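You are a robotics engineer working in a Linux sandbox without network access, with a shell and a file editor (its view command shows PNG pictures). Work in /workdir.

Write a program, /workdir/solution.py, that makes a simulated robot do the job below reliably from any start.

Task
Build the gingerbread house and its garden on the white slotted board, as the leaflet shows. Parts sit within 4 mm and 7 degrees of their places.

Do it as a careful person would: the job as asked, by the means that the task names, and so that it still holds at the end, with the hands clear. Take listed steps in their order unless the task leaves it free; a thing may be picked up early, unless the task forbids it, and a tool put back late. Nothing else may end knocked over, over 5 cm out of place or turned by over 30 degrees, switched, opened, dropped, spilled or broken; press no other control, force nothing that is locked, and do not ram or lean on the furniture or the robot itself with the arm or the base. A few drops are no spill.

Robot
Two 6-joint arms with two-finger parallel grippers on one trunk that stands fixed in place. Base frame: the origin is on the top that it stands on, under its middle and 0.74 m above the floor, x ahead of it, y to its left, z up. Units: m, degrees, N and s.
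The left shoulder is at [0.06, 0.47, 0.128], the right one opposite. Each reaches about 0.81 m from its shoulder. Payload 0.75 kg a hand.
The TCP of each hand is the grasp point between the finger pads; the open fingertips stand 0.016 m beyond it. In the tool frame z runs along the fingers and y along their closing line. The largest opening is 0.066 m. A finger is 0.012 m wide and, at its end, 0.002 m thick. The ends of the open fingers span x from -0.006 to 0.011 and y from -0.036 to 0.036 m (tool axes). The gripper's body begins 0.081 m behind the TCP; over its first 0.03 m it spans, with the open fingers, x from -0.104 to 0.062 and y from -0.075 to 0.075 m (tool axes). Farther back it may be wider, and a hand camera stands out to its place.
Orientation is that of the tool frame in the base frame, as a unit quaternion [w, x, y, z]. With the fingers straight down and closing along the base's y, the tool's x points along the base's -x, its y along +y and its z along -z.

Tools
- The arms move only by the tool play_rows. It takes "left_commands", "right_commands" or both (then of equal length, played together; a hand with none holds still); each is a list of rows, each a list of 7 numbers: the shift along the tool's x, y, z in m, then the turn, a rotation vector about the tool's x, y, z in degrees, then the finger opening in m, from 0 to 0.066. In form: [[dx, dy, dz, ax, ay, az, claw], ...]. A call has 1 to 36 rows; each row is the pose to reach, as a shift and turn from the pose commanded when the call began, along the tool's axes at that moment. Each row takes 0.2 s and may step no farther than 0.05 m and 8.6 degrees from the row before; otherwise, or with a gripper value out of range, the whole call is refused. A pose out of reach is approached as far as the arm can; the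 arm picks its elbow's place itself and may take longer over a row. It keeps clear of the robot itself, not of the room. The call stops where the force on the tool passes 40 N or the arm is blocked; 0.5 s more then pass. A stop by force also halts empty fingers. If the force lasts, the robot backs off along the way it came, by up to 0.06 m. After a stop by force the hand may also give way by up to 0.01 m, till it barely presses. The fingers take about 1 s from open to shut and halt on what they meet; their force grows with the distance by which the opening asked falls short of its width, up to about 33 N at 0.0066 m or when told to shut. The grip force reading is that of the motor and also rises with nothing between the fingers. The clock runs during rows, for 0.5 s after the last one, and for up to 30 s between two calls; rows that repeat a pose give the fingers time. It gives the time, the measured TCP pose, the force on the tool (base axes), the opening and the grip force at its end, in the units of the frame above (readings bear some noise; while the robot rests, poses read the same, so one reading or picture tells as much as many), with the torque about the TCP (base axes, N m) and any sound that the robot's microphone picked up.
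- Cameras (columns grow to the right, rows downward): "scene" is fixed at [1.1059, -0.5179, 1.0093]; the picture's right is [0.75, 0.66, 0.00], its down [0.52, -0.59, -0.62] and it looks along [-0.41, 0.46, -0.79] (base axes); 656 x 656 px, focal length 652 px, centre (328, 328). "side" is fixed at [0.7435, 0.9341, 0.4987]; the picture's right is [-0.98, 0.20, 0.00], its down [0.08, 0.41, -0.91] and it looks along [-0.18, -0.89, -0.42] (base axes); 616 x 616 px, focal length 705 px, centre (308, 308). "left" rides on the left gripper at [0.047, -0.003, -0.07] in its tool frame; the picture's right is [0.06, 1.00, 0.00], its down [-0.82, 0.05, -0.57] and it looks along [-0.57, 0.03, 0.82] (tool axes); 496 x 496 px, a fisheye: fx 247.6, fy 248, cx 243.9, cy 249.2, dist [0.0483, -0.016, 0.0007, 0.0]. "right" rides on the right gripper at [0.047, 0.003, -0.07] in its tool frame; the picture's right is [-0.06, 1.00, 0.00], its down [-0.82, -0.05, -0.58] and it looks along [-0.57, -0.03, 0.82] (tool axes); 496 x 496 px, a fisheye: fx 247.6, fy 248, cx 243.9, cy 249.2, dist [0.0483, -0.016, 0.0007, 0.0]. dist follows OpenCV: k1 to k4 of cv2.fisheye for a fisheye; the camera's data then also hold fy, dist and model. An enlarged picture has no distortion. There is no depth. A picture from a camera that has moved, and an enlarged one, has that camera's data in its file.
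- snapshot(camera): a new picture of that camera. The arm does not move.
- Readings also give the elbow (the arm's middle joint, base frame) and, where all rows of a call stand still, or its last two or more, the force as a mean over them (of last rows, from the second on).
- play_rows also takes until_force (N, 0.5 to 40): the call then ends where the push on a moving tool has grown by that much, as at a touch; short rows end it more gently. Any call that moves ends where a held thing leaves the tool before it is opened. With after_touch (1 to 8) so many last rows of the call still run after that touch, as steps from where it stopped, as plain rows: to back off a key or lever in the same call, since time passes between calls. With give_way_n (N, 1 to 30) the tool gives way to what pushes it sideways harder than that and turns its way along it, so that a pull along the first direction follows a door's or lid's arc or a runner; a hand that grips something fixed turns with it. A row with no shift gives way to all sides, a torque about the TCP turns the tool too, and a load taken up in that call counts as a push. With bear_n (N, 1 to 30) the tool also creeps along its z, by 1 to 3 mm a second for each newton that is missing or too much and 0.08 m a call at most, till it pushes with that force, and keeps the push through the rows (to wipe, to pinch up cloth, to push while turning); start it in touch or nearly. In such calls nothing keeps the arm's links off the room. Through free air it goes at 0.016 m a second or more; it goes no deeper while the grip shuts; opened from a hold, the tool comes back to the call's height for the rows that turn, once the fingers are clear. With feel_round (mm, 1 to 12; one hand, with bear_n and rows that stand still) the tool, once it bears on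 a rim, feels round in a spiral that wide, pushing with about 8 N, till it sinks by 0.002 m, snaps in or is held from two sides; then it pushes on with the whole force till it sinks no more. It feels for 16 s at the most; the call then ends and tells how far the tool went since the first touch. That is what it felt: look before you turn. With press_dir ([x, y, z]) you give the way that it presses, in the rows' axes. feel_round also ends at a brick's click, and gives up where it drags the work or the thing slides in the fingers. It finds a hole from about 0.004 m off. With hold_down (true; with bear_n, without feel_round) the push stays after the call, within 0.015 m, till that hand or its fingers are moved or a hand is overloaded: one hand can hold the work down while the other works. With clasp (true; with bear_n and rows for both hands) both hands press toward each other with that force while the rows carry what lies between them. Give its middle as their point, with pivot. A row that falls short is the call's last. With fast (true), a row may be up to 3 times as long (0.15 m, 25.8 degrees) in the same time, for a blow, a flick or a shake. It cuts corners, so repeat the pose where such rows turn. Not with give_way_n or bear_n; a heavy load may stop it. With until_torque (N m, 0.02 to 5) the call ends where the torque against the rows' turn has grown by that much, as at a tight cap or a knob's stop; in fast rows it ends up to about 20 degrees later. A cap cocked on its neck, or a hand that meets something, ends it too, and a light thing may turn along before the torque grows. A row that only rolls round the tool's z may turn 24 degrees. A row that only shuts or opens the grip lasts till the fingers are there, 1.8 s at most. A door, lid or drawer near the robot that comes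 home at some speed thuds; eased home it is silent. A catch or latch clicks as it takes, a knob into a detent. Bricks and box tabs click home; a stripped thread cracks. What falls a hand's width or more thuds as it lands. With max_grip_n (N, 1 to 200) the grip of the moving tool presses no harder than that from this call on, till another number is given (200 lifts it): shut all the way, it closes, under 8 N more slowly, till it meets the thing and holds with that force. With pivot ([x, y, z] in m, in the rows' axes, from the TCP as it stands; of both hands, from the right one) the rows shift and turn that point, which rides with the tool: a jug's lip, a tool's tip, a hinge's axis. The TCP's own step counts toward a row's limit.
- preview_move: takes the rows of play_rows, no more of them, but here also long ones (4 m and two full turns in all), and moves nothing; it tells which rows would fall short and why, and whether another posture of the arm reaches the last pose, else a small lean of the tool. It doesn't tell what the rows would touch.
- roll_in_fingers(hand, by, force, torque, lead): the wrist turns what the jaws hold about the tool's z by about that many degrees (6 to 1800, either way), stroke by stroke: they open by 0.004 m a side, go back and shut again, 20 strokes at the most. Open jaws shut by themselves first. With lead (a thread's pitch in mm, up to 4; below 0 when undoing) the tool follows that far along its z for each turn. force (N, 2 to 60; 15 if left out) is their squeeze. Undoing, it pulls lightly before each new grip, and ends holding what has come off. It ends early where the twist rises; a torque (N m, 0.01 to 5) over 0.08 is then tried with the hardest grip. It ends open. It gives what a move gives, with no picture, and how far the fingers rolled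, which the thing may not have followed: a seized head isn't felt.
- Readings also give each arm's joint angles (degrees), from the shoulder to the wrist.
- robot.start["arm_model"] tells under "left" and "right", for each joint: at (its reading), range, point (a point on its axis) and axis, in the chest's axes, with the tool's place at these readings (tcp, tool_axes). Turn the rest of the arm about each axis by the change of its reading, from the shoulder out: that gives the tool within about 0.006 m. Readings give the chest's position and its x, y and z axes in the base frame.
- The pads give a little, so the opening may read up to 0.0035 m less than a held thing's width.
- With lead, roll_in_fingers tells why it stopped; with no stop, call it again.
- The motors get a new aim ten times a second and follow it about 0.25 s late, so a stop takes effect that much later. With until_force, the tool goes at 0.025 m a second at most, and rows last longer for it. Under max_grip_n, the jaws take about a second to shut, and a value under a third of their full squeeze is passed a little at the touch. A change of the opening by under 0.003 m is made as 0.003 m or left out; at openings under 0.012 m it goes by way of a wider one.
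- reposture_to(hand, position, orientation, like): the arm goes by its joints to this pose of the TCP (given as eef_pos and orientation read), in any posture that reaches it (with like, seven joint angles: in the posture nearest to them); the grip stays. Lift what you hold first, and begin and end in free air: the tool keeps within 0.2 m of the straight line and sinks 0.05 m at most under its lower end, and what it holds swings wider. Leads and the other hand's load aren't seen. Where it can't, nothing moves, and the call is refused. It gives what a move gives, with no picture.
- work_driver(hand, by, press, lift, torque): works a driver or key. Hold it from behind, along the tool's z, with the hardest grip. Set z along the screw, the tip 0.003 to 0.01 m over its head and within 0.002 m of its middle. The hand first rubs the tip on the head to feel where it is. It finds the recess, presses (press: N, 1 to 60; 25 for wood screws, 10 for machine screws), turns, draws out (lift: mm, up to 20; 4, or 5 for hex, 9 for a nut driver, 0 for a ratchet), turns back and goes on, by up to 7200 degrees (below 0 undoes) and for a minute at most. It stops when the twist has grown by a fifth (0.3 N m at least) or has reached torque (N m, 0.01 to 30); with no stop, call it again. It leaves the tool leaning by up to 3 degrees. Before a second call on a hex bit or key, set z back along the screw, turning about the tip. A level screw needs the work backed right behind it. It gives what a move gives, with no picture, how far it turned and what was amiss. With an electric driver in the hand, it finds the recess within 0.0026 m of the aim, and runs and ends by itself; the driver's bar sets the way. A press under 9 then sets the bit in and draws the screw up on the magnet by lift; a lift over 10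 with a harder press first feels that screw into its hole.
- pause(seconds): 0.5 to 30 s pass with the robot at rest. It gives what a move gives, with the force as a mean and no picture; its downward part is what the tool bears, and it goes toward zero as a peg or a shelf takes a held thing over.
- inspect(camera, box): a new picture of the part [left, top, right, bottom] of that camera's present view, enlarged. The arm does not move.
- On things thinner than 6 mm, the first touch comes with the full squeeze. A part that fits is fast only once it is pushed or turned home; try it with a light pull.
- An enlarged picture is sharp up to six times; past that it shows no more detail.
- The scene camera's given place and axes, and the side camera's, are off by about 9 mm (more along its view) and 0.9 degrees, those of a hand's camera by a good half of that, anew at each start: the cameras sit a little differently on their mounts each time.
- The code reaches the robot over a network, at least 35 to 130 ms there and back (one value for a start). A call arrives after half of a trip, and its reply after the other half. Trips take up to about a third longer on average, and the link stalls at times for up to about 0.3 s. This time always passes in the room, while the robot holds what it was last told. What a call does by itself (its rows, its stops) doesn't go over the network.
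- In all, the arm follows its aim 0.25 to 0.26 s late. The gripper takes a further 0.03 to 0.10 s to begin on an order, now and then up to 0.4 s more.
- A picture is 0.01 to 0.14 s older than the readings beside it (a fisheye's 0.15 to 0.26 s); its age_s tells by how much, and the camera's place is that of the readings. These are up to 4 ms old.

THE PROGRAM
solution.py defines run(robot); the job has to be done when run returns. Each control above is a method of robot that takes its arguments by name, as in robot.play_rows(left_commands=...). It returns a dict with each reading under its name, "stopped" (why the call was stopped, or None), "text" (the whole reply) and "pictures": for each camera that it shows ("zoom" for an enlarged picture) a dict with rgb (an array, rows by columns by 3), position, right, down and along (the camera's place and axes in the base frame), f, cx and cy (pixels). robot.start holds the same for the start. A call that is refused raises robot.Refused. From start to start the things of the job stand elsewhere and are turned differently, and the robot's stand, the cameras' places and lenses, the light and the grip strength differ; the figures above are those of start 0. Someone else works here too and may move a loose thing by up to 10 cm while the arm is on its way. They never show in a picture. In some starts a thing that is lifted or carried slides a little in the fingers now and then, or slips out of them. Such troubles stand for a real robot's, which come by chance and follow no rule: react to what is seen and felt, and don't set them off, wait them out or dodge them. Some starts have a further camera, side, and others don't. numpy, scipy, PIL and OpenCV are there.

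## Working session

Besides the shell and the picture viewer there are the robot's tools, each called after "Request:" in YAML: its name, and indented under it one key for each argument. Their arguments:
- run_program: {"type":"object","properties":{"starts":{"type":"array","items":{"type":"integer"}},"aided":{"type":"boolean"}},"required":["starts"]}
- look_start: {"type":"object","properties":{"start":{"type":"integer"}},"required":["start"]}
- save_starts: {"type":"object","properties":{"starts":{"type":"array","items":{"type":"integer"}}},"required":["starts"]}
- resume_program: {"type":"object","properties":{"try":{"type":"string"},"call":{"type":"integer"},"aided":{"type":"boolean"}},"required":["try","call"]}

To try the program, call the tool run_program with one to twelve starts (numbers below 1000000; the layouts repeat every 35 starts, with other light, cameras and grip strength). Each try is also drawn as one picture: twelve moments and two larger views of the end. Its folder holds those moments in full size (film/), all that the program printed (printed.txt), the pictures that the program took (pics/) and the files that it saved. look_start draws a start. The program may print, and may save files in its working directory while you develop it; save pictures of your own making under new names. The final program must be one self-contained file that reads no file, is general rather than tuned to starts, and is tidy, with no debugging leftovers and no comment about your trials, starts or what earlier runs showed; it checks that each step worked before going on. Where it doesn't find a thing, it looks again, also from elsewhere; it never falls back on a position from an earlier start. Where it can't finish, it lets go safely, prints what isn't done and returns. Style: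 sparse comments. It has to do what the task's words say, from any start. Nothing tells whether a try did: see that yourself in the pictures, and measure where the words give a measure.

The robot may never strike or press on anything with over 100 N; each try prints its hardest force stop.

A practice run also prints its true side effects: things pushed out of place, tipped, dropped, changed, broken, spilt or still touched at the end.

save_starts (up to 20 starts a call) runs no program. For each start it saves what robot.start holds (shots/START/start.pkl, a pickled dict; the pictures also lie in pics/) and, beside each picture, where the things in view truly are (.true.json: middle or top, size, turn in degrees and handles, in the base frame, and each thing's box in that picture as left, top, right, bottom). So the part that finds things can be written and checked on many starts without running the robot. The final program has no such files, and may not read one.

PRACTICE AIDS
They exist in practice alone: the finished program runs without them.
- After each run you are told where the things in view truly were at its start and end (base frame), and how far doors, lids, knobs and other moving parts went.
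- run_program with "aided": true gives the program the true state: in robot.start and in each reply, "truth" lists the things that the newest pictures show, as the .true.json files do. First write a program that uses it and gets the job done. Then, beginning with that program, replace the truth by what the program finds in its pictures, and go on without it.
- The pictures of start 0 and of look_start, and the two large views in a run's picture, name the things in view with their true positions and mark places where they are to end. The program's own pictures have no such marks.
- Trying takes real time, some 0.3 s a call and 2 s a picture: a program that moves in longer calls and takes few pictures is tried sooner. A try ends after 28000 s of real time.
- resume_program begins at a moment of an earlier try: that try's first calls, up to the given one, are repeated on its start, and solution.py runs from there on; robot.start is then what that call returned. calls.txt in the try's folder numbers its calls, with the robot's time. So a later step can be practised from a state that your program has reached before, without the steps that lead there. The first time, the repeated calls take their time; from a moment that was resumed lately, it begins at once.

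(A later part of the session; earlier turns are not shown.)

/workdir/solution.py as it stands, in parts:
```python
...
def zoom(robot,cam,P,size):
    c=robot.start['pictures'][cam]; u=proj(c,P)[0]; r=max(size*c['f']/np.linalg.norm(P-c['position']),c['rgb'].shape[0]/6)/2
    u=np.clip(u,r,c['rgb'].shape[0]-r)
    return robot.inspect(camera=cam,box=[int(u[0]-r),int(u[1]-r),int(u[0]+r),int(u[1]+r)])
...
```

View /workdir/start0/pics/000_scene.png

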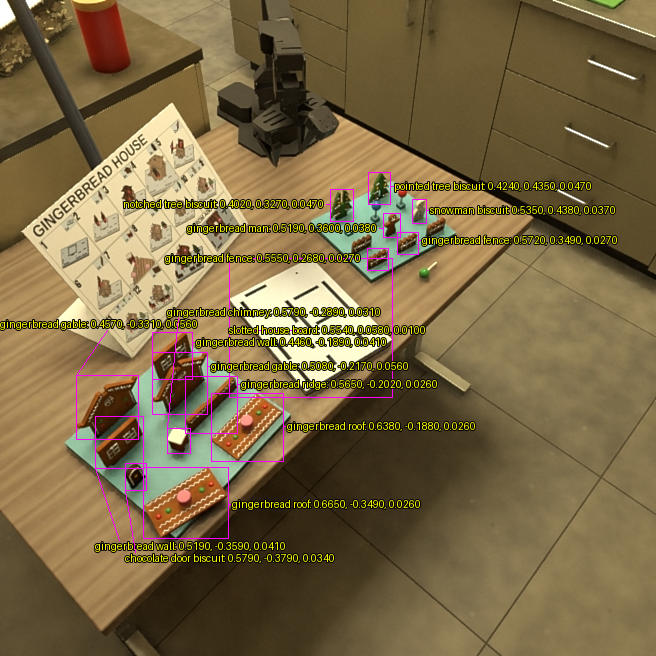

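```bash
cd /workdir && ls runs runs/*/ | head -120; ls v geo1 geo2 geo3 pics; cat feas.py; cat truth.py; cat mont.py; cat mock.py
```

```text
runs:
003_start0
004_start0
005_start0
006_start0
006_start35
007_start0
007_start35
008_start0
009_start0
010_start5
010_start9

runs/003_start0/:
calls.txt
film
film.png
pics
printed.txt
solution.py

runs/004_start0/:
calls.txt
film
film.png
pics
printed.txt
solution.py

runs/005_start0/:
calls.txt
film
film.png
pics
printed.txt
solution.py

runs/006_start0/:
film
film.png
pics
printed.txt
solution.py

runs/006_start35/:
film
film.png
pics
printed.txt
solution.py

runs/007_start0/:
calls.txt
film
film.png
pics
printed.txt
solution.py

runs/007_start35/:
calls.txt
film
film.png
pics
printed.txt
solution.py

runs/008_start0/:
calls.txt
film
film.png
log.txt
pics
printed.txt
solution.py

runs/009_start0/:
calls.txt
film
film.png
fric.pkl
log.txt
pics
printed.txt
solution.py

runs/010_start5/:
film
film.png
log.txt
pics
printed.txt
solution.py

runs/010_start9/:
calls.txt
film
film.png
log.txt
pics
printed.txt
solution.py
geo1:
000_left.json
000_left.png
000_right.json
000_right.png
000_scene.json
000_scene.png
000_side.json
000_side.png
006_right.json
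006_right.png
008_zoom.json
008_zoom.png
011_zoom.json
011_zoom.png
022_right.json
022_right.png
025_zoom.json
025_zoom.png
027_zoom.json
027_zoom.png
039_right.json
039_right.png
041_zoom.json
041_zoom.png
044_zoom.json
044_zoom.png

geo2:
000_left.json
000_left.png
000_right.json
000_right.png
000_scene.json
000_scene.png
000_side.json
000_side.png
007_right.json
007_right.png
010_zoom.json
010_zoom.png
012_zoom.json
012_zoom.png
025_right.json
025_right.png
027_zoom.json
027_zoom.png
030_zoom.json
030_zoom.png
042_left.json
042_left.png
045_zoom.json
045_zoom.png
047_zoom.json
047_zoom.png
060_left.json
060_left.png
062_zoom.json
062_zoom.png
065_zoom.json
065_zoom.png
077_left.json
077_left.png
080_zoom.json
080_zoom.png
082_zoom.json
082_zoom.png
094_left.json
094_left.png
097_zoom.json
097_zoom.png
099_zoom.json
099_zoom.png
111_left.json
111_left.png
114_zoom.json
114_zoom.png
116_zoom.json
116_zoom.png
132_scene.json
132_scene.png

geo3:
000_left.json
000_left.png
000_right.json
000_right.png
000_scene.json
000_scene.png
000_side.json
000_side.png
001_zoom.json
001_zoom.png
002_zoom.json
002_zoom.png
003_zoom.json
003_zoom.png
004_zoom.json
004_zoom.png
005_zoom.json
005_zoom.png
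006_zoom.json
006_zoom.png
007_zoom.json
007_zoom.png
011_zoom.json
011_zoom.png
015_zoom.json
015_zoom.png
018_zoom.json
018_zoom.png
022_zoom.json
022_zoom.png

pics:

v:
a.png
b.png
import numpy as np
from lib0 import Rx,Ry,Rz,TF,inv,D,rad
from scipy.spatial import ConvexHull
def hull(P,T=np.eye(4)):
    P=np.array(P,float)@T[:3,:3].T+T[:3,3]; return np.unique(ConvexHull(P).equations.round(5),axis=0)
def plate(half,T): return hull([(s*x,y,z) for x,z in half for s in(-1,1) for y in(-4,4)],T)
def box(x,y,z,T=np.eye(4)): return hull([(a,b,c) for a in x for b in y for c in z],T)
OUT=dict(wall=[(40,0),(40,72)],gable=[(45,0),(64,69),(10,103)],door=[(14,0),(14,48),(5,58)],ridge=[(59,0),(59,42)],fence=[(25,0),(25,43)],
 notched=[(15,0),(31,22),(8,84)],pointed=[(15,0),(31,8),(0,82)],man=[(13,0),(21,44),(5,66)],snowman=[(13,0),(17,29),(8,64)])
def at(x,y,yaw=0,z=6): return TF(Rz(rad(yaw)),(x,y,z))
def roofT(s): 
    return at(-21,35,90*s)@TF(Rx(rad(40)),(0,-55,66.5))@TF(None,(0,31.5,0))
PL=[('wall',at(-60,35,90)),('wall',at(18,35,90)),('gable',at(-21,80)),('gable',at(-21,-10)),('door',at(-21,-22.7)),('roof',roofT(1)),('roof',roofT(-1)),('ridge',at(-21,35,90,94)),('chimney',at(-21,35,90,123)),
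 ('notched',at(94,55)),('pointed',at(94,55,90,20)),('snowman',at(105,-22)),('man',at(51,-32)),('lolli',at(-115.6,50)),('lolli',at(-52,-52)),('lolli',at(9.3,-52)),
 ('fence',at(-123,-45,90)),('fence',at(-90,-84)),('fence',at(34.4,-84)),('fence',at(97,-84))]
def solids(k,T):
    if k=='roof': return [box((-59,59),(-31.5,31.5),(0,8),T),box((-10,10),(-10,10),(0,24),T)]
    if k=='chimney': return [box((-12,12),(-12,12),(0,33),T)]
    if k=='lolli': return [box((-9,9),(-9,9),(40,60),T),box((-2,2),(-2,2),(0,50),T)]
    return [plate(OUT[k],T)]
def gpts(g):
    P=[]
    for h in np.r_[-16:40:4,40:80:7]:
        x0=np.interp(h,[-16,56,63,78],[0,-21.5,-20,-14]);x1=np.interp(h,[-16,33,45,58,78],[9.5,22.5,30,30,24]); yo=np.interp(h,[-16,5,32,50],[1.5,11,22.5,26]); yi=(h+16)*.105
        for x in np.linspace(x0,x1,int((x1-x0)/6)+2):
            for y in (yi,yo): P+=[(x,g/2+y,-h),(x,-g/2-y,-h)]
    def bx(x,y,h):
        for a in np.linspace(*x,int((x[1]-x[0])/10)+2):
            for b in np.linspace(*y,int((y[1]-y[0])/8)+2):
                for c in h: P.append((a,b,-c))
    bx((-14,26),(-75,75),(73,105));bx((46,66),(-7,7),(66,88));bx((-104,-50),(-24,24),(92,140));bx((-28,37),(-25,25),(88,150,210))
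    return np.array(P)
C=np.array([4.75,0,12])
def grasps(k):
    G=[]
    def add(p,R,g,th):
        for f in (0,1):
            Q=R@Rz(np.pi*f); G.append((TF(Q,np.array(p)-Q@C),g,th,f))
    th=np.arange(-70,71,10)
    face=dict(wall=[(0,55),(-22,55),(22,55)],gable=[(0,75),(-25,68),(25,68)],ridge=[(0,26),(-30,28),(30,28)],fence=[(0,27)],notched=[(-11,58),(11,58),(0,40)],pointed=[(0,58)],man=[(0,46)],snowman=[(0,48)])
    for x,z in face.get(k,[]):
        for t in th: add((x,0,z),Ry(rad(t))@D,18,t)
    edge=dict(door=(28,40),fence=(50,28),chimney=(22,20),snowman=(34,29),man=(42,43))
    if k in edge:
        for t in th: add((0,0,edge[k][1]),Rz(np.pi/2)@Ry(rad(t))@D,edge[k][0]+10,t)
    if k=='chimney':
        for t in th: add((0,0,20),Ry(rad(t))@D,32,t)
    if k in('roof','lolli'):
        for a in range(0,180,15):
            for t in th: add((0,0,17 if k=='roof' else 50),Rz(rad(a))@Ry(rad(t))@D,30,t)
    return G
SH={'L':np.array([60,470,128.]),'R':np.array([60,-470,128.])}
obs=[box((-135,135),(-100,100),(-50,20)),box((-900,900),(-900,900),(-50,0))]; OK=[]
for k,T in PL:
    ok=[]
    for G,g,th,f in grasps(k):
        W=T@G; P=gpts(g)@W[:3,:3].T+W[:3,3]
        c=min((P@E[:,:3].T+E[:,3]).max(1).min() for E in obs)
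        if c>2.5: ok.append((W,abs(th),f))
    OK.append(ok); obs+=solids(k,T)
import sys
mt=float(sys.argv[1])
for dy,dx in ((0,0),(-50,0)):
  print('stand',dx,dy,'min wrist distance by yaw'); print(' '*14+' '.join('%3d'%y for y in range(0,360,15)))
  for i,(k,T) in enumerate(PL):
    h='R' if i<9 else 'L'; row=[]
    ok=[o for o in OK[i] if o[1]<=mt]
    for yaw in range(0,360,15):
        R=Rz(rad(yaw)); ex=135*abs(R[0,0])+100*abs(R[0,1]); ey=135*abs(R[1,0])+100*abs(R[1,1])
        lo,hi=-120+ey,205-ey
        if lo>hi: lo=hi=(lo+hi)/2
        B=TF(R,(330+ex+dx,(lo if h=='R' else hi)+dy,0))
        d=[max(np.linalg.norm((B@W)[:3,3]-200*(B@W)[:3,2]+[0,0,z]-SH[h]) for z in (0,25)) for W,_,_ in ok]
        row.append(min(d) if d else 999)
    print('%-8s %s %3d'%(k,h,len(ok)),' '.join('%3d'%d if d<600 else '  .' for d in row))
import json,glob,numpy as np
def truth(s):
    T={}
    for f in sorted(glob.glob(f'/workdir/shots/{s}/pics/*.true.json')):
        for t in json.load(open(f))['things']: T[(t['name'],tuple(t['centre']))]=t
    return list(T.values())
import sys,cv2,numpy as np
def mont(files,cols,out,size=None):
    ims=[cv2.imread(f) if isinstance(f,str) else f for f in files]
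    if size: ims=[cv2.resize(i,(size,int(size*i.shape[0]/i.shape[1])),interpolation=cv2.INTER_AREA if size<i.shape[1] else cv2.INTER_CUBIC) for i in ims]
    h=max(i.shape[0] for i in ims);w=max(i.shape[1] for i in ims)
    rows=(len(ims)+cols-1)//cols
    M=np.zeros((rows*h,cols*w,3),np.uint8)
    for k,i in enumerate(ims): M[k//cols*h:k//cols*h+i.shape[0],k%cols*w:k%cols*w+i.shape[1]]=i
    cv2.imwrite(out,M)
if __name__=='__main__':
    mont(sys.argv[4:],int(sys.argv[2]),sys.argv[1],int(sys.argv[3]) or None)
import sys,json,pickle,runpy,numpy as np
from lib0 import *
class Mock:
    class Refused(Exception): pass
    def __init__(s,n):
        s.start=pickle.load(open(f'shots/{n}/start.pkl','rb')); s.start['truth']=json.load(open(f'shots/{n}/pics/000_scene.true.json'))['things']
        s.T={h:rpose(s.start,h) for h in SH}; s.q={h:rjoints(s.start,h) for h in SH}; s.r=dict(s.start); s.n=0
    def play_rows(s,**k):
        s.n+=1
        for h in SH:
            T0=s.T[h]
            for r in k.get(h+'_commands',[]):
                T=T0@TF(Rot.from_rotvec(r[3:6],degrees=True).as_matrix(),r[:3]); X=inv(s.T[h])@T
                assert np.linalg.norm(X[:3,3])<=.05 and np.degrees(Rot.from_matrix(X[:3,:3]).magnitude())<=8.6,'step'
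                q=ik(h,T,s.q[h]); s.T[h]=T
                if q is None: print('UNREACH',h,T[:3,3])
                else: s.q[h]=q
                s.r[h+'_grip_width']=r[6]
            q=Rot.from_matrix(s.T[h][:3,:3]).as_quat(); s.r[h+'_orientation']=[q[3],*q[:3]]; s.r[h+'_eef_pos']=list(s.T[h][:3,3])
            q=np.degrees(s.q[h]); g=-1 if h=='left' else 1; s.r[h+'_joint angles']=[g*q[0],q[1],0,q[2],g*q[3],q[4],g*q[5]]
        return dict(s.r)
    def snapshot(s,camera): return {'pictures':{camera:s.start['pictures'][camera]}}
    def inspect(s,camera,box): return {'pictures':{'zoom':s.start['pictures'][camera]}}
    def pause(s,seconds): return dict(s.r)
m=Mock(int(sys.argv[1])); runpy.run_path('solution.py')['run'](m); print('calls',m.n)
```

```bash
cd /workdir && ls runs/003_start0/pics runs/004_start0/pics runs/005_start0/pics; cat runs/003_start0/solution.py; cat shots/0/pics/000_scene.true.json | head -c 2500; cat shots/0/pics/000_right.json
```

```text
runs/003_start0/pics:
000_left.json
000_left.png
000_right.json
000_right.png
000_scene.json
000_scene.png
000_side.json
000_side.png
001_zoom.json
001_zoom.png
002_zoom.json
002_zoom.png
003_zoom.json
003_zoom.png
004_zoom.json
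004_zoom.png
005_zoom.json
005_zoom.png
006_zoom.json
006_zoom.png
007_zoom.json
007_zoom.png
008_zoom.json
008_zoom.png
009_zoom.json
009_zoom.png
010_zoom.json
010_zoom.png

runs/004_start0/pics:
000_left.json
000_left.png
000_right.json
000_right.png
000_scene.json
000_scene.png
000_side.json
000_side.png
020_right.json
020_right.png
021_zoom.json
021_zoom.png

runs/005_start0/pics:
000_left.json
000_left.png
000_right.json
000_right.png
000_scene.json
000_scene.png
000_side.json
000_side.png
006_right.json
006_right.png
008_zoom.json
008_zoom.png
011_zoom.json
011_zoom.png
022_right.json
022_right.png
025_zoom.json
025_zoom.png
027_zoom.json
027_zoom.png
039_right.json
039_right.png
041_zoom.json
041_zoom.png
044_zoom.json
044_zoom.png
import numpy as np, cv2
def run(robot):
    print([m for m in dir(robot) if not m.startswith('_')])
    print(robot.start.keys())
    for t in robot.start.get('truth',[]): print(t)
    for cam,box in [('scene',[15,95,265,365]),('scene',[20,190,130,300]),('scene',[90,130,200,240]),('scene',[140,130,250,240]),('scene',[60,250,170,360]),('scene',[140,190,250,300]),('scene',[220,240,400,420]),('side',[385,120,616,380]),('side',[470,270,580,380]),('side',[200,250,420,470])]:
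        r=robot.inspect(camera=cam,box=box)
        z=r['pictures']['zoom']
        print({k:(v if k!='rgb' else v.shape) for k,v in z.items()}, r['text'])
{"time_s": 0.0, "things": [{"name": "slotted house board", "centre": [0.554, 0.058, 0.01], "size": [0.27, 0.2, 0.02], "yaw": -12.0, "tilt": 0, "foot_top_z": [0.0, 0.02], "box": [229, 258, 392, 397]}, {"name": "gingerbread wall", "centre": [0.519, -0.359, 0.041], "size": [0.08, 0.008, 0.072], "yaw": 94.0, "tilt": 0, "foot_top_z": [0.005, 0.077], "box": [95, 416, 143, 468]}, {"name": "gingerbread wall", "centre": [0.446, -0.189, 0.041], "size": [0.08, 0.008, 0.072], "yaw": 94.0, "tilt": 0, "foot_top_z": [0.005, 0.077], "box": [152, 332, 192, 379]}, {"name": "gingerbread gable", "centre": [0.508, -0.217, 0.056], "size": [0.129, 0.008, 0.103], "yaw": 94.0, "tilt": 0, "foot_top_z": [0.005, 0.108], "box": [152, 352, 207, 414]}, {"name": "gingerbread gable", "centre": [0.457, -0.331, 0.056], "size": [0.129, 0.008, 0.103], "yaw": 94.0, "tilt": 0, "foot_top_z": [0.005, 0.108], "box": [76, 375, 138, 439]}, {"name": "chocolate door biscuit", "centre": [0.579, -0.379, 0.034], "size": [0.028, 0.008, 0.058], "yaw": 94.0, "tilt": 0, "foot_top_z": [0.005, 0.063], "box": [125, 463, 146, 490]}, {"name": "gingerbread roof", "centre": [0.665, -0.349, 0.026], "size": [0.118, 0.063, 0.024], "yaw": 78.0, "tilt": 0, "foot_top_z": [0.014, 0.038], "box": [143, 467, 228, 538]}, {"name": "gingerbread roof", "centre": [0.638, -0.188, 0.026], "size": [0.118, 0.063, 0.024], "yaw": 94.0, "tilt": 0, "foot_top_z": [0.014, 0.038], "box": [211, 393, 283, 461]}, {"name": "gingerbread ridge", "centre": [0.565, -0.202, 0.026], "size": [0.118, 0.008, 0.042], "yaw": 94.0, "tilt": 0, "foot_top_z": [0.005, 0.047], "box": [185, 376, 237, 433]}, {"name": "gingerbread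 chimney", "centre": [0.579, -0.289, 0.031], "size": [0.024, 0.024, 0.033], "yaw": -156.0, "tilt": 0, "foot_top_z": [0.014, 0.047], "box": [167, 428, 190, 453]}, {"name": "notched tree biscuit", "centre": [0.402, 0.327, 0.047], "size": [0.062, 0.008, 0.084], "yaw": 78.0, "tilt": 0, "foot_top_z": [0.005, 0.089], "box": [330, 189, 353, 221]}, {"name": "pointed tree biscuit", "centre": [0.424, 0.435, 0.047], "size": [0.062, 0.008, 0.082], "yaw": 78.0, "tilt": 0, "foot_top_z": [0.006, 0.088], "box": [368, 172, 390, 204]}, {"name": "gingerbread man", "centre": [0.519, 0.36, 0.038], "size": [0.042, 0.008, 0.066], "yaw": 78.0, "tilt": 0, "foot_top_z": [0.005, 0.072], "box": [383, 213, 400, 237]}, {"name": "snowman biscuit", "centre": [0.535, 0.438, 0.037], "size": [0.034, 0.008, 0.064], "yaw": 78.0, "tilt": 0, "foot_top_z": [0.005, 0.07], "box":{"position": [0.325, -0.6594, 0.3256], "right": [0.0676, 0.9976, 0.0112], "down": [0.8297, -0.0625, 0.5547], "along": [0.5542, -0.0283, -0.832], "f": 247.6, "cx": 243.9, "cy": 249.2, "fy": 248.0, "dist": [0.0483, -0.016, 0.0007, 0.0], "model": "fisheye", "age_s": 0.217}
```

```bash
cd /workdir && python3 mont.py v/a.png 2 656 runs/003_start0/pics/001_zoom.png runs/003_start0/pics/006_zoom.png runs/003_start0/pics/007_zoom.png runs/003_start0/pics/009_zoom.png; python3 mont.py v/b.png 3 496 geo1/006_right.png geo1/022_right.png geo1/039_right.png runs/004_start0/pics/020_right.png runs/004_start0/pics/021_zoom.png geo2/025_right.png
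```

```text
(no output)
```

View /workdir/v/a.png

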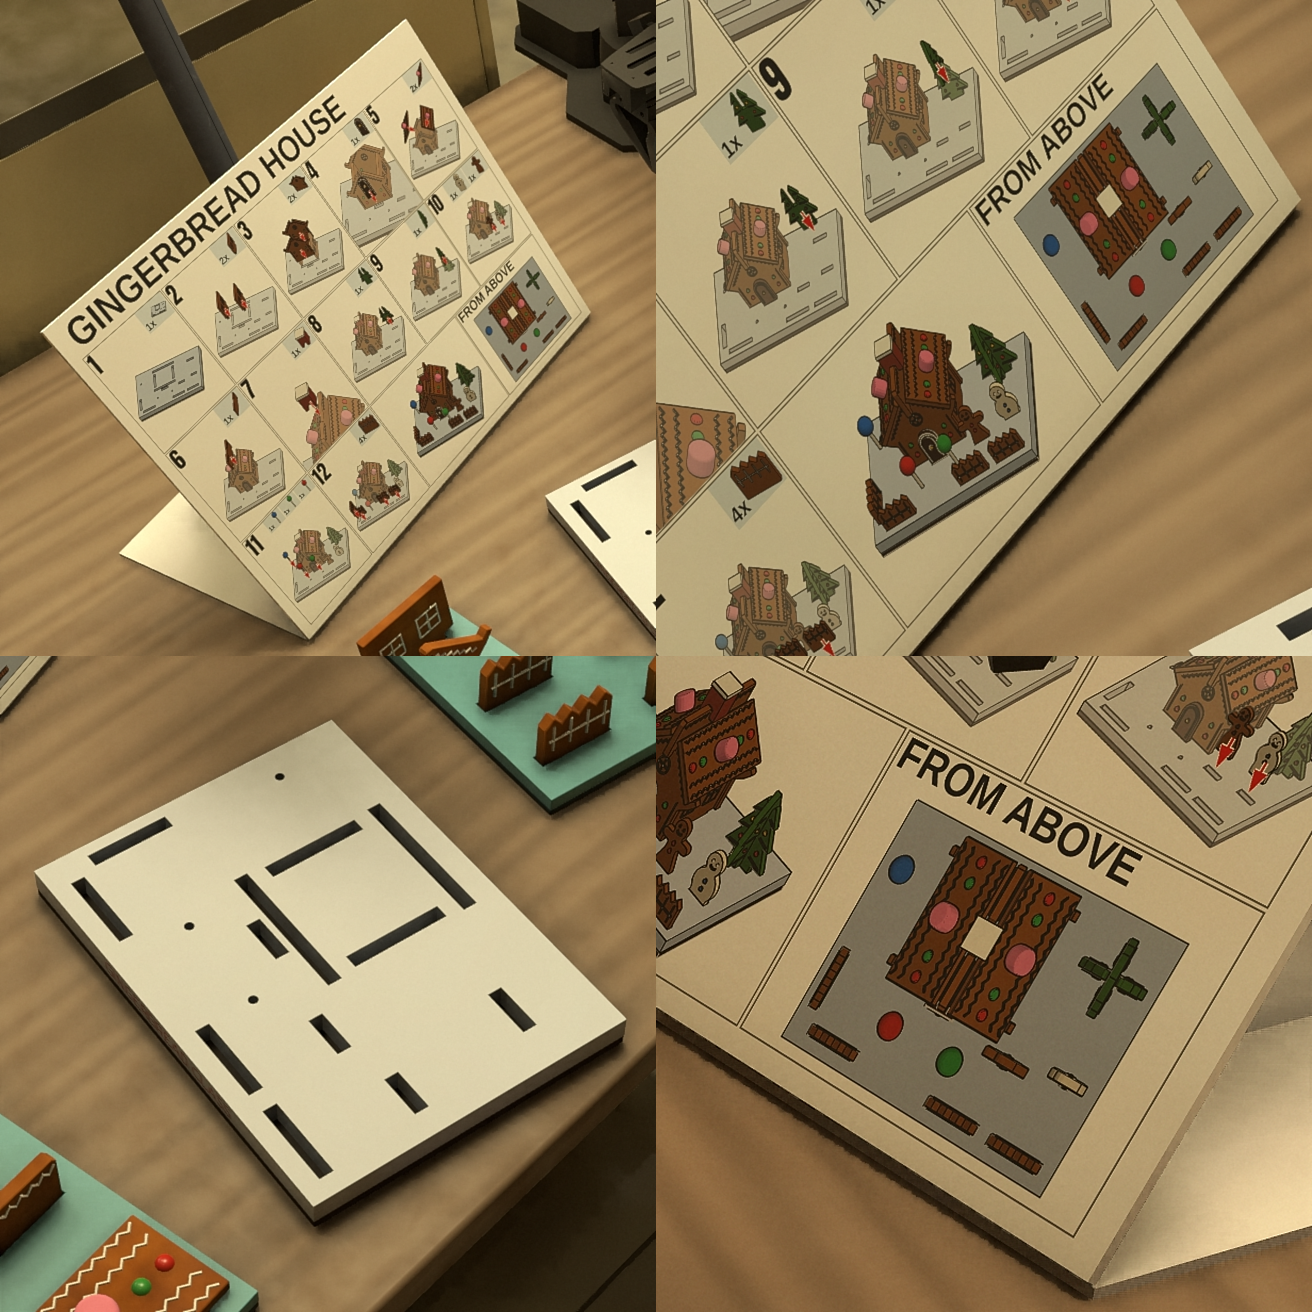

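View /workdir/v/b.png

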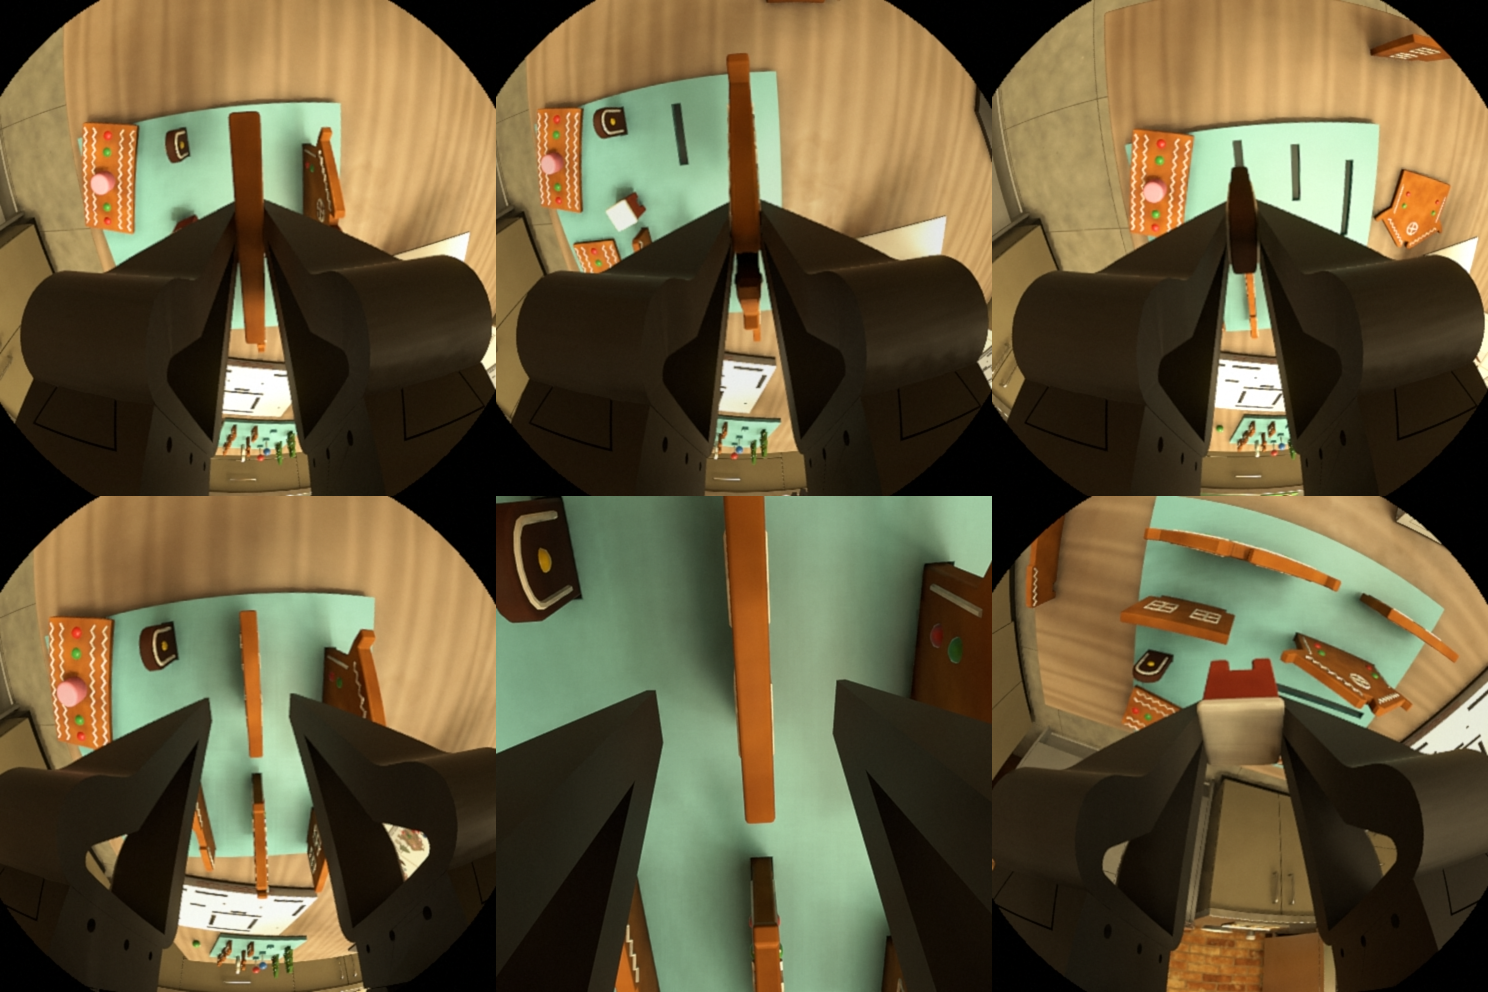

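```bash
cd /workdir && python3 mont.py v/a.png 5 400 $(for s in 1 2 3 4 5 6 7 8 9 10 11 12 13 14 15 16 17 18 19 20; do echo shots/$s/pics/000_scene.png; done); python3 feas.py 50 | head -24
```

```text
stand 0 0 min wrist distance by yaw
                0  15  30  45  60  75  90 105 120 135 150 165 180 195 210 225 240 255 270 285 300 315 330 345
wall     R  66 464 525 581   .   . 541 458 449 445 457 479 503 525   .   .   .   .   . 593 583 561 538 514 488
wall     R  66 525 597   .   .   .   . 531 508 481 463 455 453 457 542   .   .   . 591 523 526 525 527 530 529
gable    R  48 583 568 546 514 483 456 430 494 556   . 584 527 465 491 517 538 557 571 575   .   .   .   .   .
gable    R  48 503 503 502 498 497 498 495 575   .   .   .   . 540 546 548 541 532 523 507 573   .   .   . 584
door     R   6 470 546   .   .   .   .   .   .   .   .   .   .   .   .   .   .   .   . 542 529 509 494 484 475
roof     R 254 584   .   .   .   .   . 575 569 542 507 466 415 363 397 426 438 440 432 412 466 513 552 581 591
roof     R 259 396 405 410 403 387 364 330 385 438 490 536 566 579   .   .   .   .   .   .   .   . 586 535 469
ridge    R   0   .   .   .   .   .   .   .   .   .   .   .   .   .   .   .   .   .   .   .   .   .   .   .   .
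chimney  R  24 528 588   .   .   .   . 523 513 503 502 508 515 523   .   .   .   .   . 585 587 580 572 562 546
notched  L  39 563 581 587 580 540 450 353 341 340 356 386 419 450 555   .   .   .   .   .   .   .   .   .   .
pointed  L   0   .   .   .   .   .   .   .   .   .   .   .   .   .   .   .   .   .   .   .   .   .   .   .   .
snowman  L  28   .   .   .   . 581 526 421 394 367 351 350 359 354 373 404 439 477 516 540   .   .   .   .   .
man      L  14   .   .   .   .   . 551 465 459 446 435 426 417 399 400 409 423 443 470 489 573   .   .   .   .
lolli    L 130 276 331 381 437 495 550 587   .   .   .   .   .   .   . 580 534 478 421 352 360 355 345 328 303
lolli    L  73 548   .   .   .   .   . 597 595 575 544 504 453 398 414 418 406 384 355 317 357 396 443 489 524
lolli    L  66 575   .   .   .   .   . 576 576 560 522 470 410 351 378 396 402 398 388 372 419 463 506 543 566
fence    L  26 430 542   .   .   .   .   .   .   .   .   .   . 553 520 476 425 377 344 325 328 319 330 360 394
fence    L  22 505 597   .   .   .   .   .   .   .   .   .   . 512 472 425 379 344 332 338 383 404 432 463 488
fence    L  21   .   .   .   .   . 593 500 481 454 425 397 372 353 372 363 367 388 423 455 549   .   .   .   .
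fence    L  18   .   .   .   .   . 585 478 444 403 365 336 320 321 416 509 538 529 516 493 545 584   .   .   .
stand 0 -50 min wrist distance by yaw
                0  15  30  45  60  75  90 105 120 135 150 165 180 195 210 225 240 255 270 285 300 315 330 345
```

View /workdir/v/a.png

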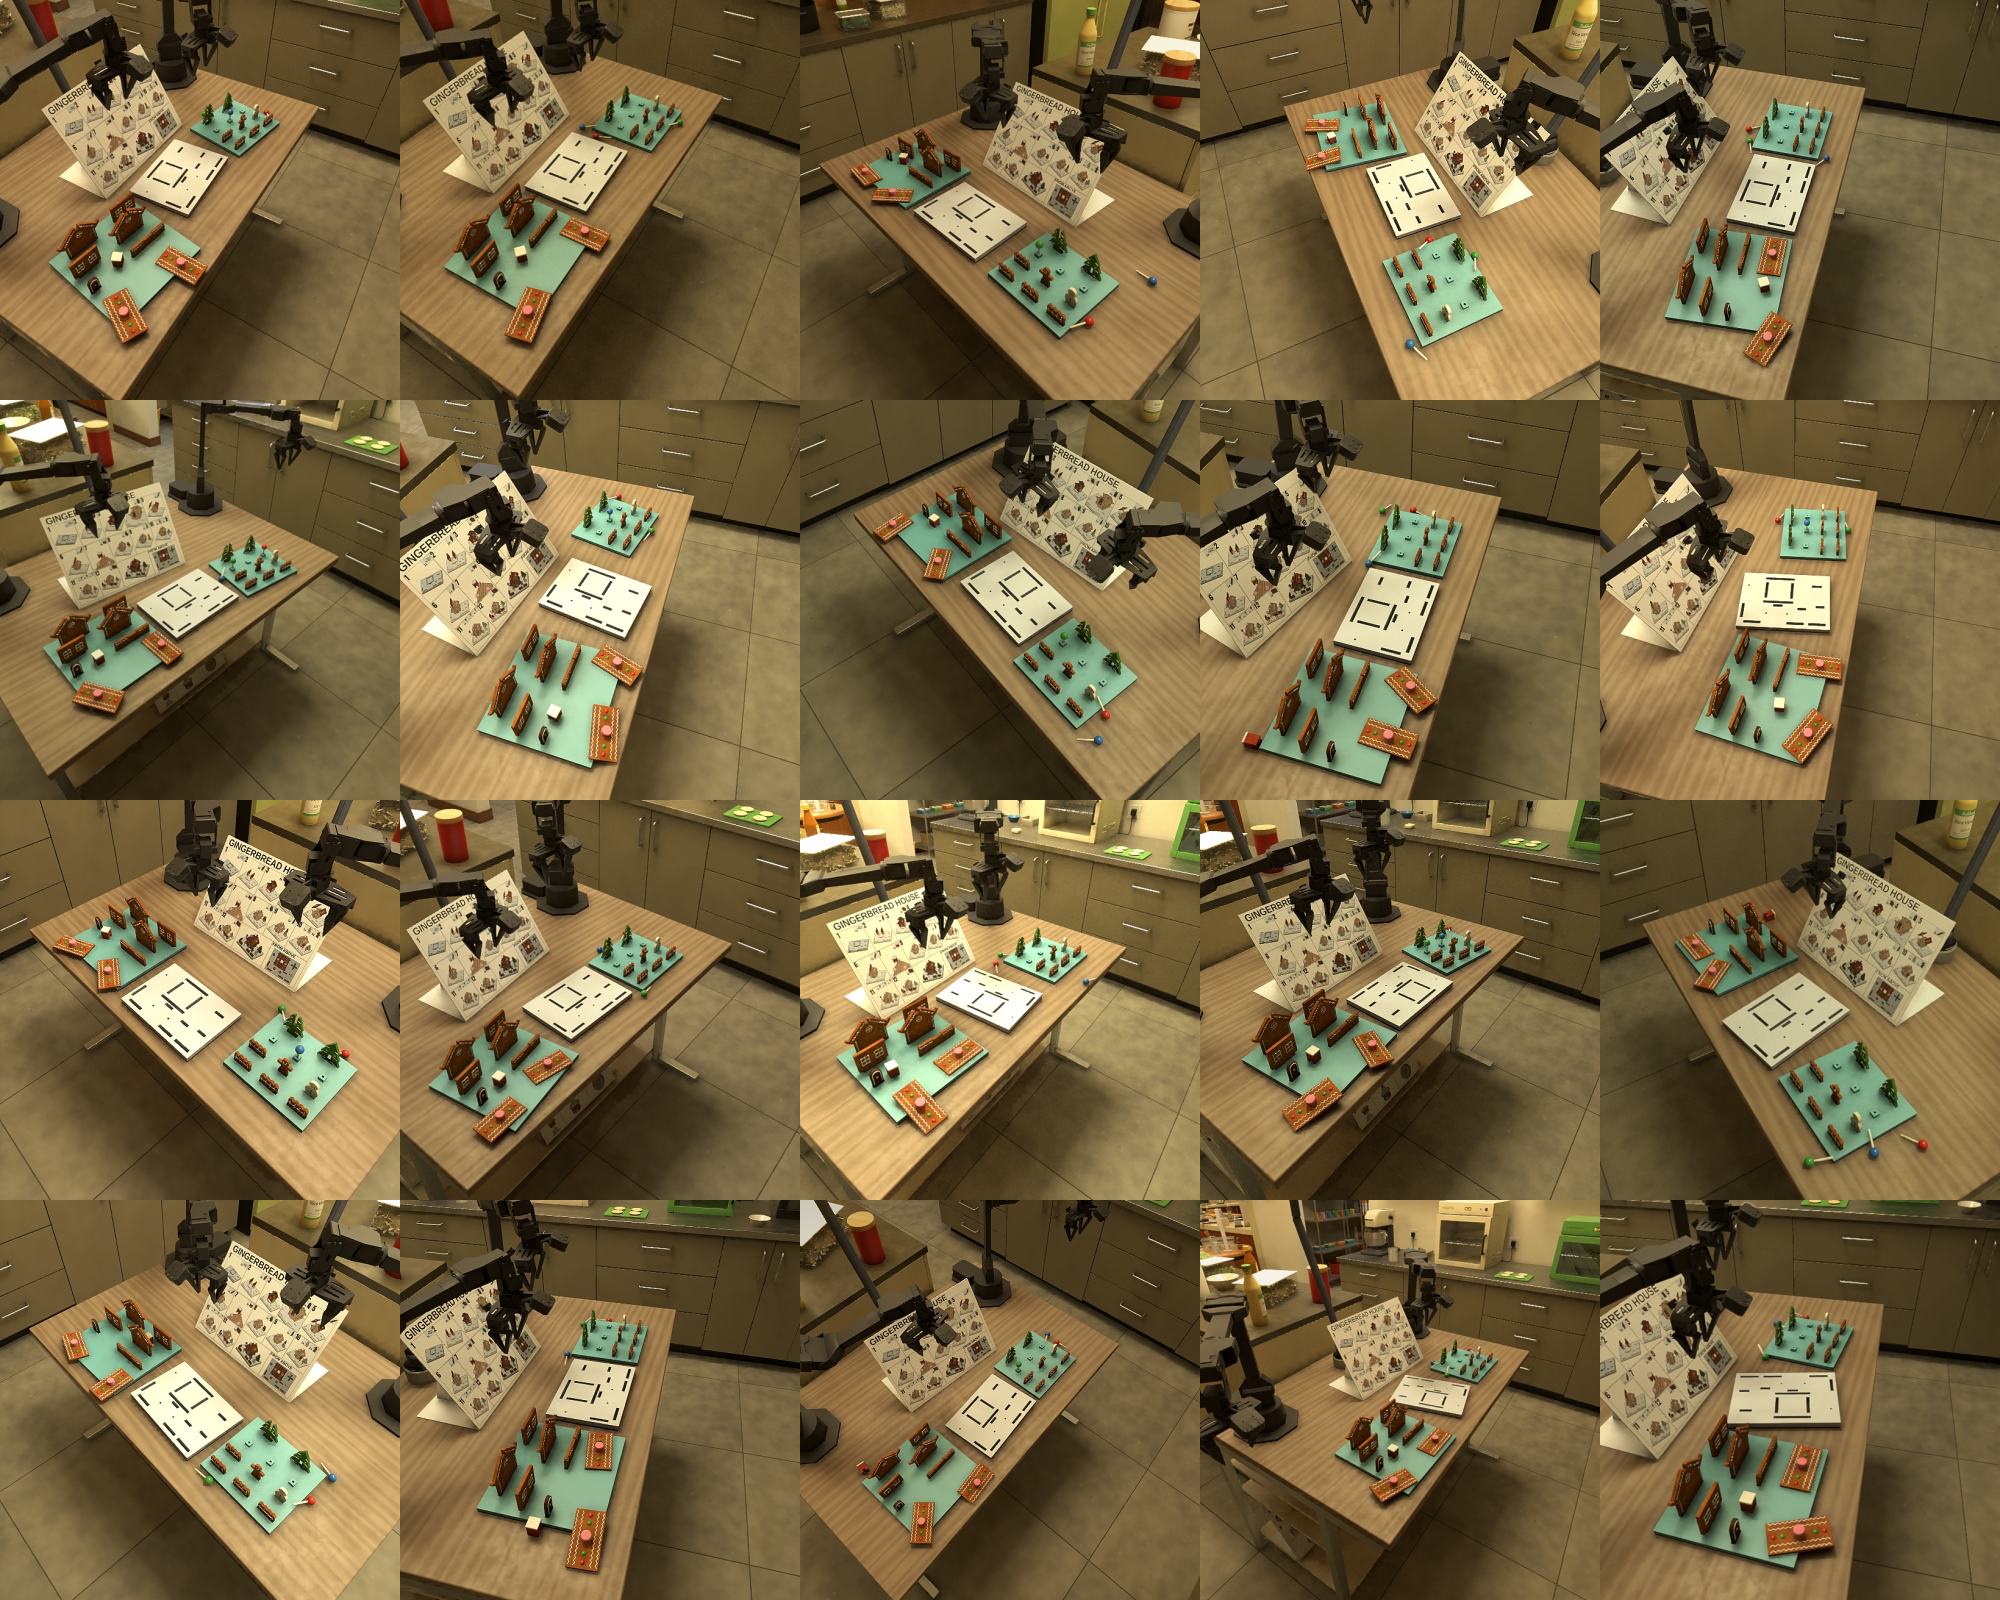

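```bash
cd /workdir
cat runs/009_start0/solution.py | sed -n '/^def run/,$p'; head -c 5000 runs/009_start0/log.txt
```

```text
def run(robot):
    sys.stdout=open('log.txt','w',buffering=1)
    tr=robot.start['truth']; R=Arm(robot,'right'); Lh=Arm(robot,'left')
    def get(n,k=0): return [t for t in tr if n in t['name']][k]
    cam=robot.start['pictures']['scene']['position']
    for n,k,sz in (('roof',0,.14),('roof',1,.14),('gable',1,.14)): zoom(robot,'scene',np.array(get(n,k)['centre']),sz)
    zoom(robot,'scene',np.array([.55,-.29,.02]),.42); zoom(robot,'scene',np.array([.5,.35,.02]),.36); zoom(robot,'side',np.array([.5,.35,.02]),.3)
    zoom(robot,'scene',np.array([.63,.32,.01]),.1)
    P=np.array([.5,-.25,.2]); v=cam-P; v/=np.linalg.norm(v); az=np.arctan2(v[1],v[0]); el=np.arcsin(v[2])
    for Rt,g in ((Rz(az+np.pi/2)@Rx(-el)@D,.008),(Rz(az)@Ry(-el)@D,.008),(Rz(az)@Ry(-el)@D,.066),(Rz(az+np.pi)@Ry(el)@D@Rz(rad(15)),.008)):
        R.jmove(TF(Rt,P),g=g); R.play([R.cmd]*3); zoom(robot,'scene',P-Rt[:,2]*.09,.3); R.show('pic')
    # joint friction
    data=[]
    for T in (TF(Rz(rad(90))@Ry(rad(-20))@D,[.4,-.3,.22]),TF(Rz(rad(90))@Ry(rad(-45))@D,[.47,-.02,.16])):
        R.jmove(T); q0=R.q.copy()
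        for a in list(np.arange(.25,2.6,.25))+list(np.arange(2.25,-2.6,-.25))+list(np.arange(-2.25,.1,.25)):
            q=q0+rad(a)*np.array([1,1,-1,1,1,1]); R.play([fk('right',q)]); data.append((q,R.r))
        for amp in (1.5,1.5,1.0):
            qs=[q0+rad(a*amp)*np.array([1,1,-1,1,1,1]) for a in (1,-.8,.6,-.45,.3,-.15,0)]
            R.play([fk('right',q) for q in qs]); data.append((q0,R.r)); R.show('dither')
        robot.pause(seconds=5); R.r=robot.pause(seconds=1); R.show('after pause')
    pickle.dump(data,open('fric.pkl','wb'))
    R.jmove(TF(D,[.35,-.45,.2]))
pic right t 6.3 p [ 499.8 -250.1  198. ] err [-0.2 -0.1 -2. ] dq [ 0.09  0.31  0.26 -0.58  0.13  0.08] F [0.6, 0.5, 2.8] g 0.0087 0.2
pic right t 10.7 p [ 499.4 -251.6  197. ] err [-0.6 -1.6 -3. ] dq [ 0.19  0.41  0.26 -0.78  0.53 -0.12] F [-1.9, -2.6, 2.0] g 0.0087 0.0
pic right t 13.8 p [ 498.9 -251.3  196.2] err [-1.1 -1.3 -3.8] dq [ 0.19  0.41  0.26 -0.48  0.53  0.08] F [-2.4, -2.4, -0.5] g 0.066 0.0
pic right t 20.1 p [ 499.3 -251.1  196.5] err [-0.7 -1.1 -3.5] dq [ 0.19  0.51  0.26 -0.78  0.53  0.68] F [-0.2, -0.6, 0.9] g 0.0075 0.0
dither right t 59.9 p [ 400.  -301.1  214.5] err [ 0.  -1.1 -5.5] dq [ 0.35  0.43  0.22 -1.1  -0.25  0.15] F [1.0, 0.6, -0.3] g 0.0075 0.0
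dither right t 62.0 p [ 398.3 -300.2  215. ] err [-1.7 -0.2 -5. ] dq [ 0.55  0.23  0.42 -1.   -0.15  0.45] F [-2.1, -0.6, -1.8] g 0.0075 0.0
dither right t 64.0 p [ 399.7 -299.9  215.3] err [-0.3  0.1 -4.7] dq [ 0.65  0.43  0.12 -1.2  -0.25  0.75] F [2.9, 2.0, 0.6] g 0.0075 0.1
after pause right t 71.3 p [ 399.4 -300.1  215.4] err [-0.6 -0.1 -4.6] dq [ 0.55  0.33  0.22 -1.2  -0.15  0.65] F [1.6, 1.2, 0.6] g 0.0075 0.1
dither right t 110.5 p [469.4 -20.9 143.8] err [ -0.6  -0.9 -16.2] dq [ 0.31  1.3   0.05 -1.59  0.    0.29] F [-2.3, -0.8, -0.8] g 0.0075 0.0
dither right t 112.6 p [469.5 -22.4 142.4] err [ -0.5  -2.4 -17.6] dq [ 0.11  1.3   0.15 -1.49  0.2   0.29] F [-6.0, -4.3, -3.4] g 0.0075 0.0
dither right t 114.6 p [468.7 -21.7 142.8] err [ -1.3  -1.7 -17.2] dq [ 0.21  1.3   0.15 -1.49  0.3   0.29] F [-1.8, -2.8, -2.0] g 0.0075 0.0
after pause right t 121.9 p [469.2 -21.5 144. ] err [ -0.8  -1.5 -16. ] dq [ 0.21  1.3  -0.05 -1.49  0.3   0.29] F [-1.5, -1.6, -1.1] g 0.0075 0.1
```

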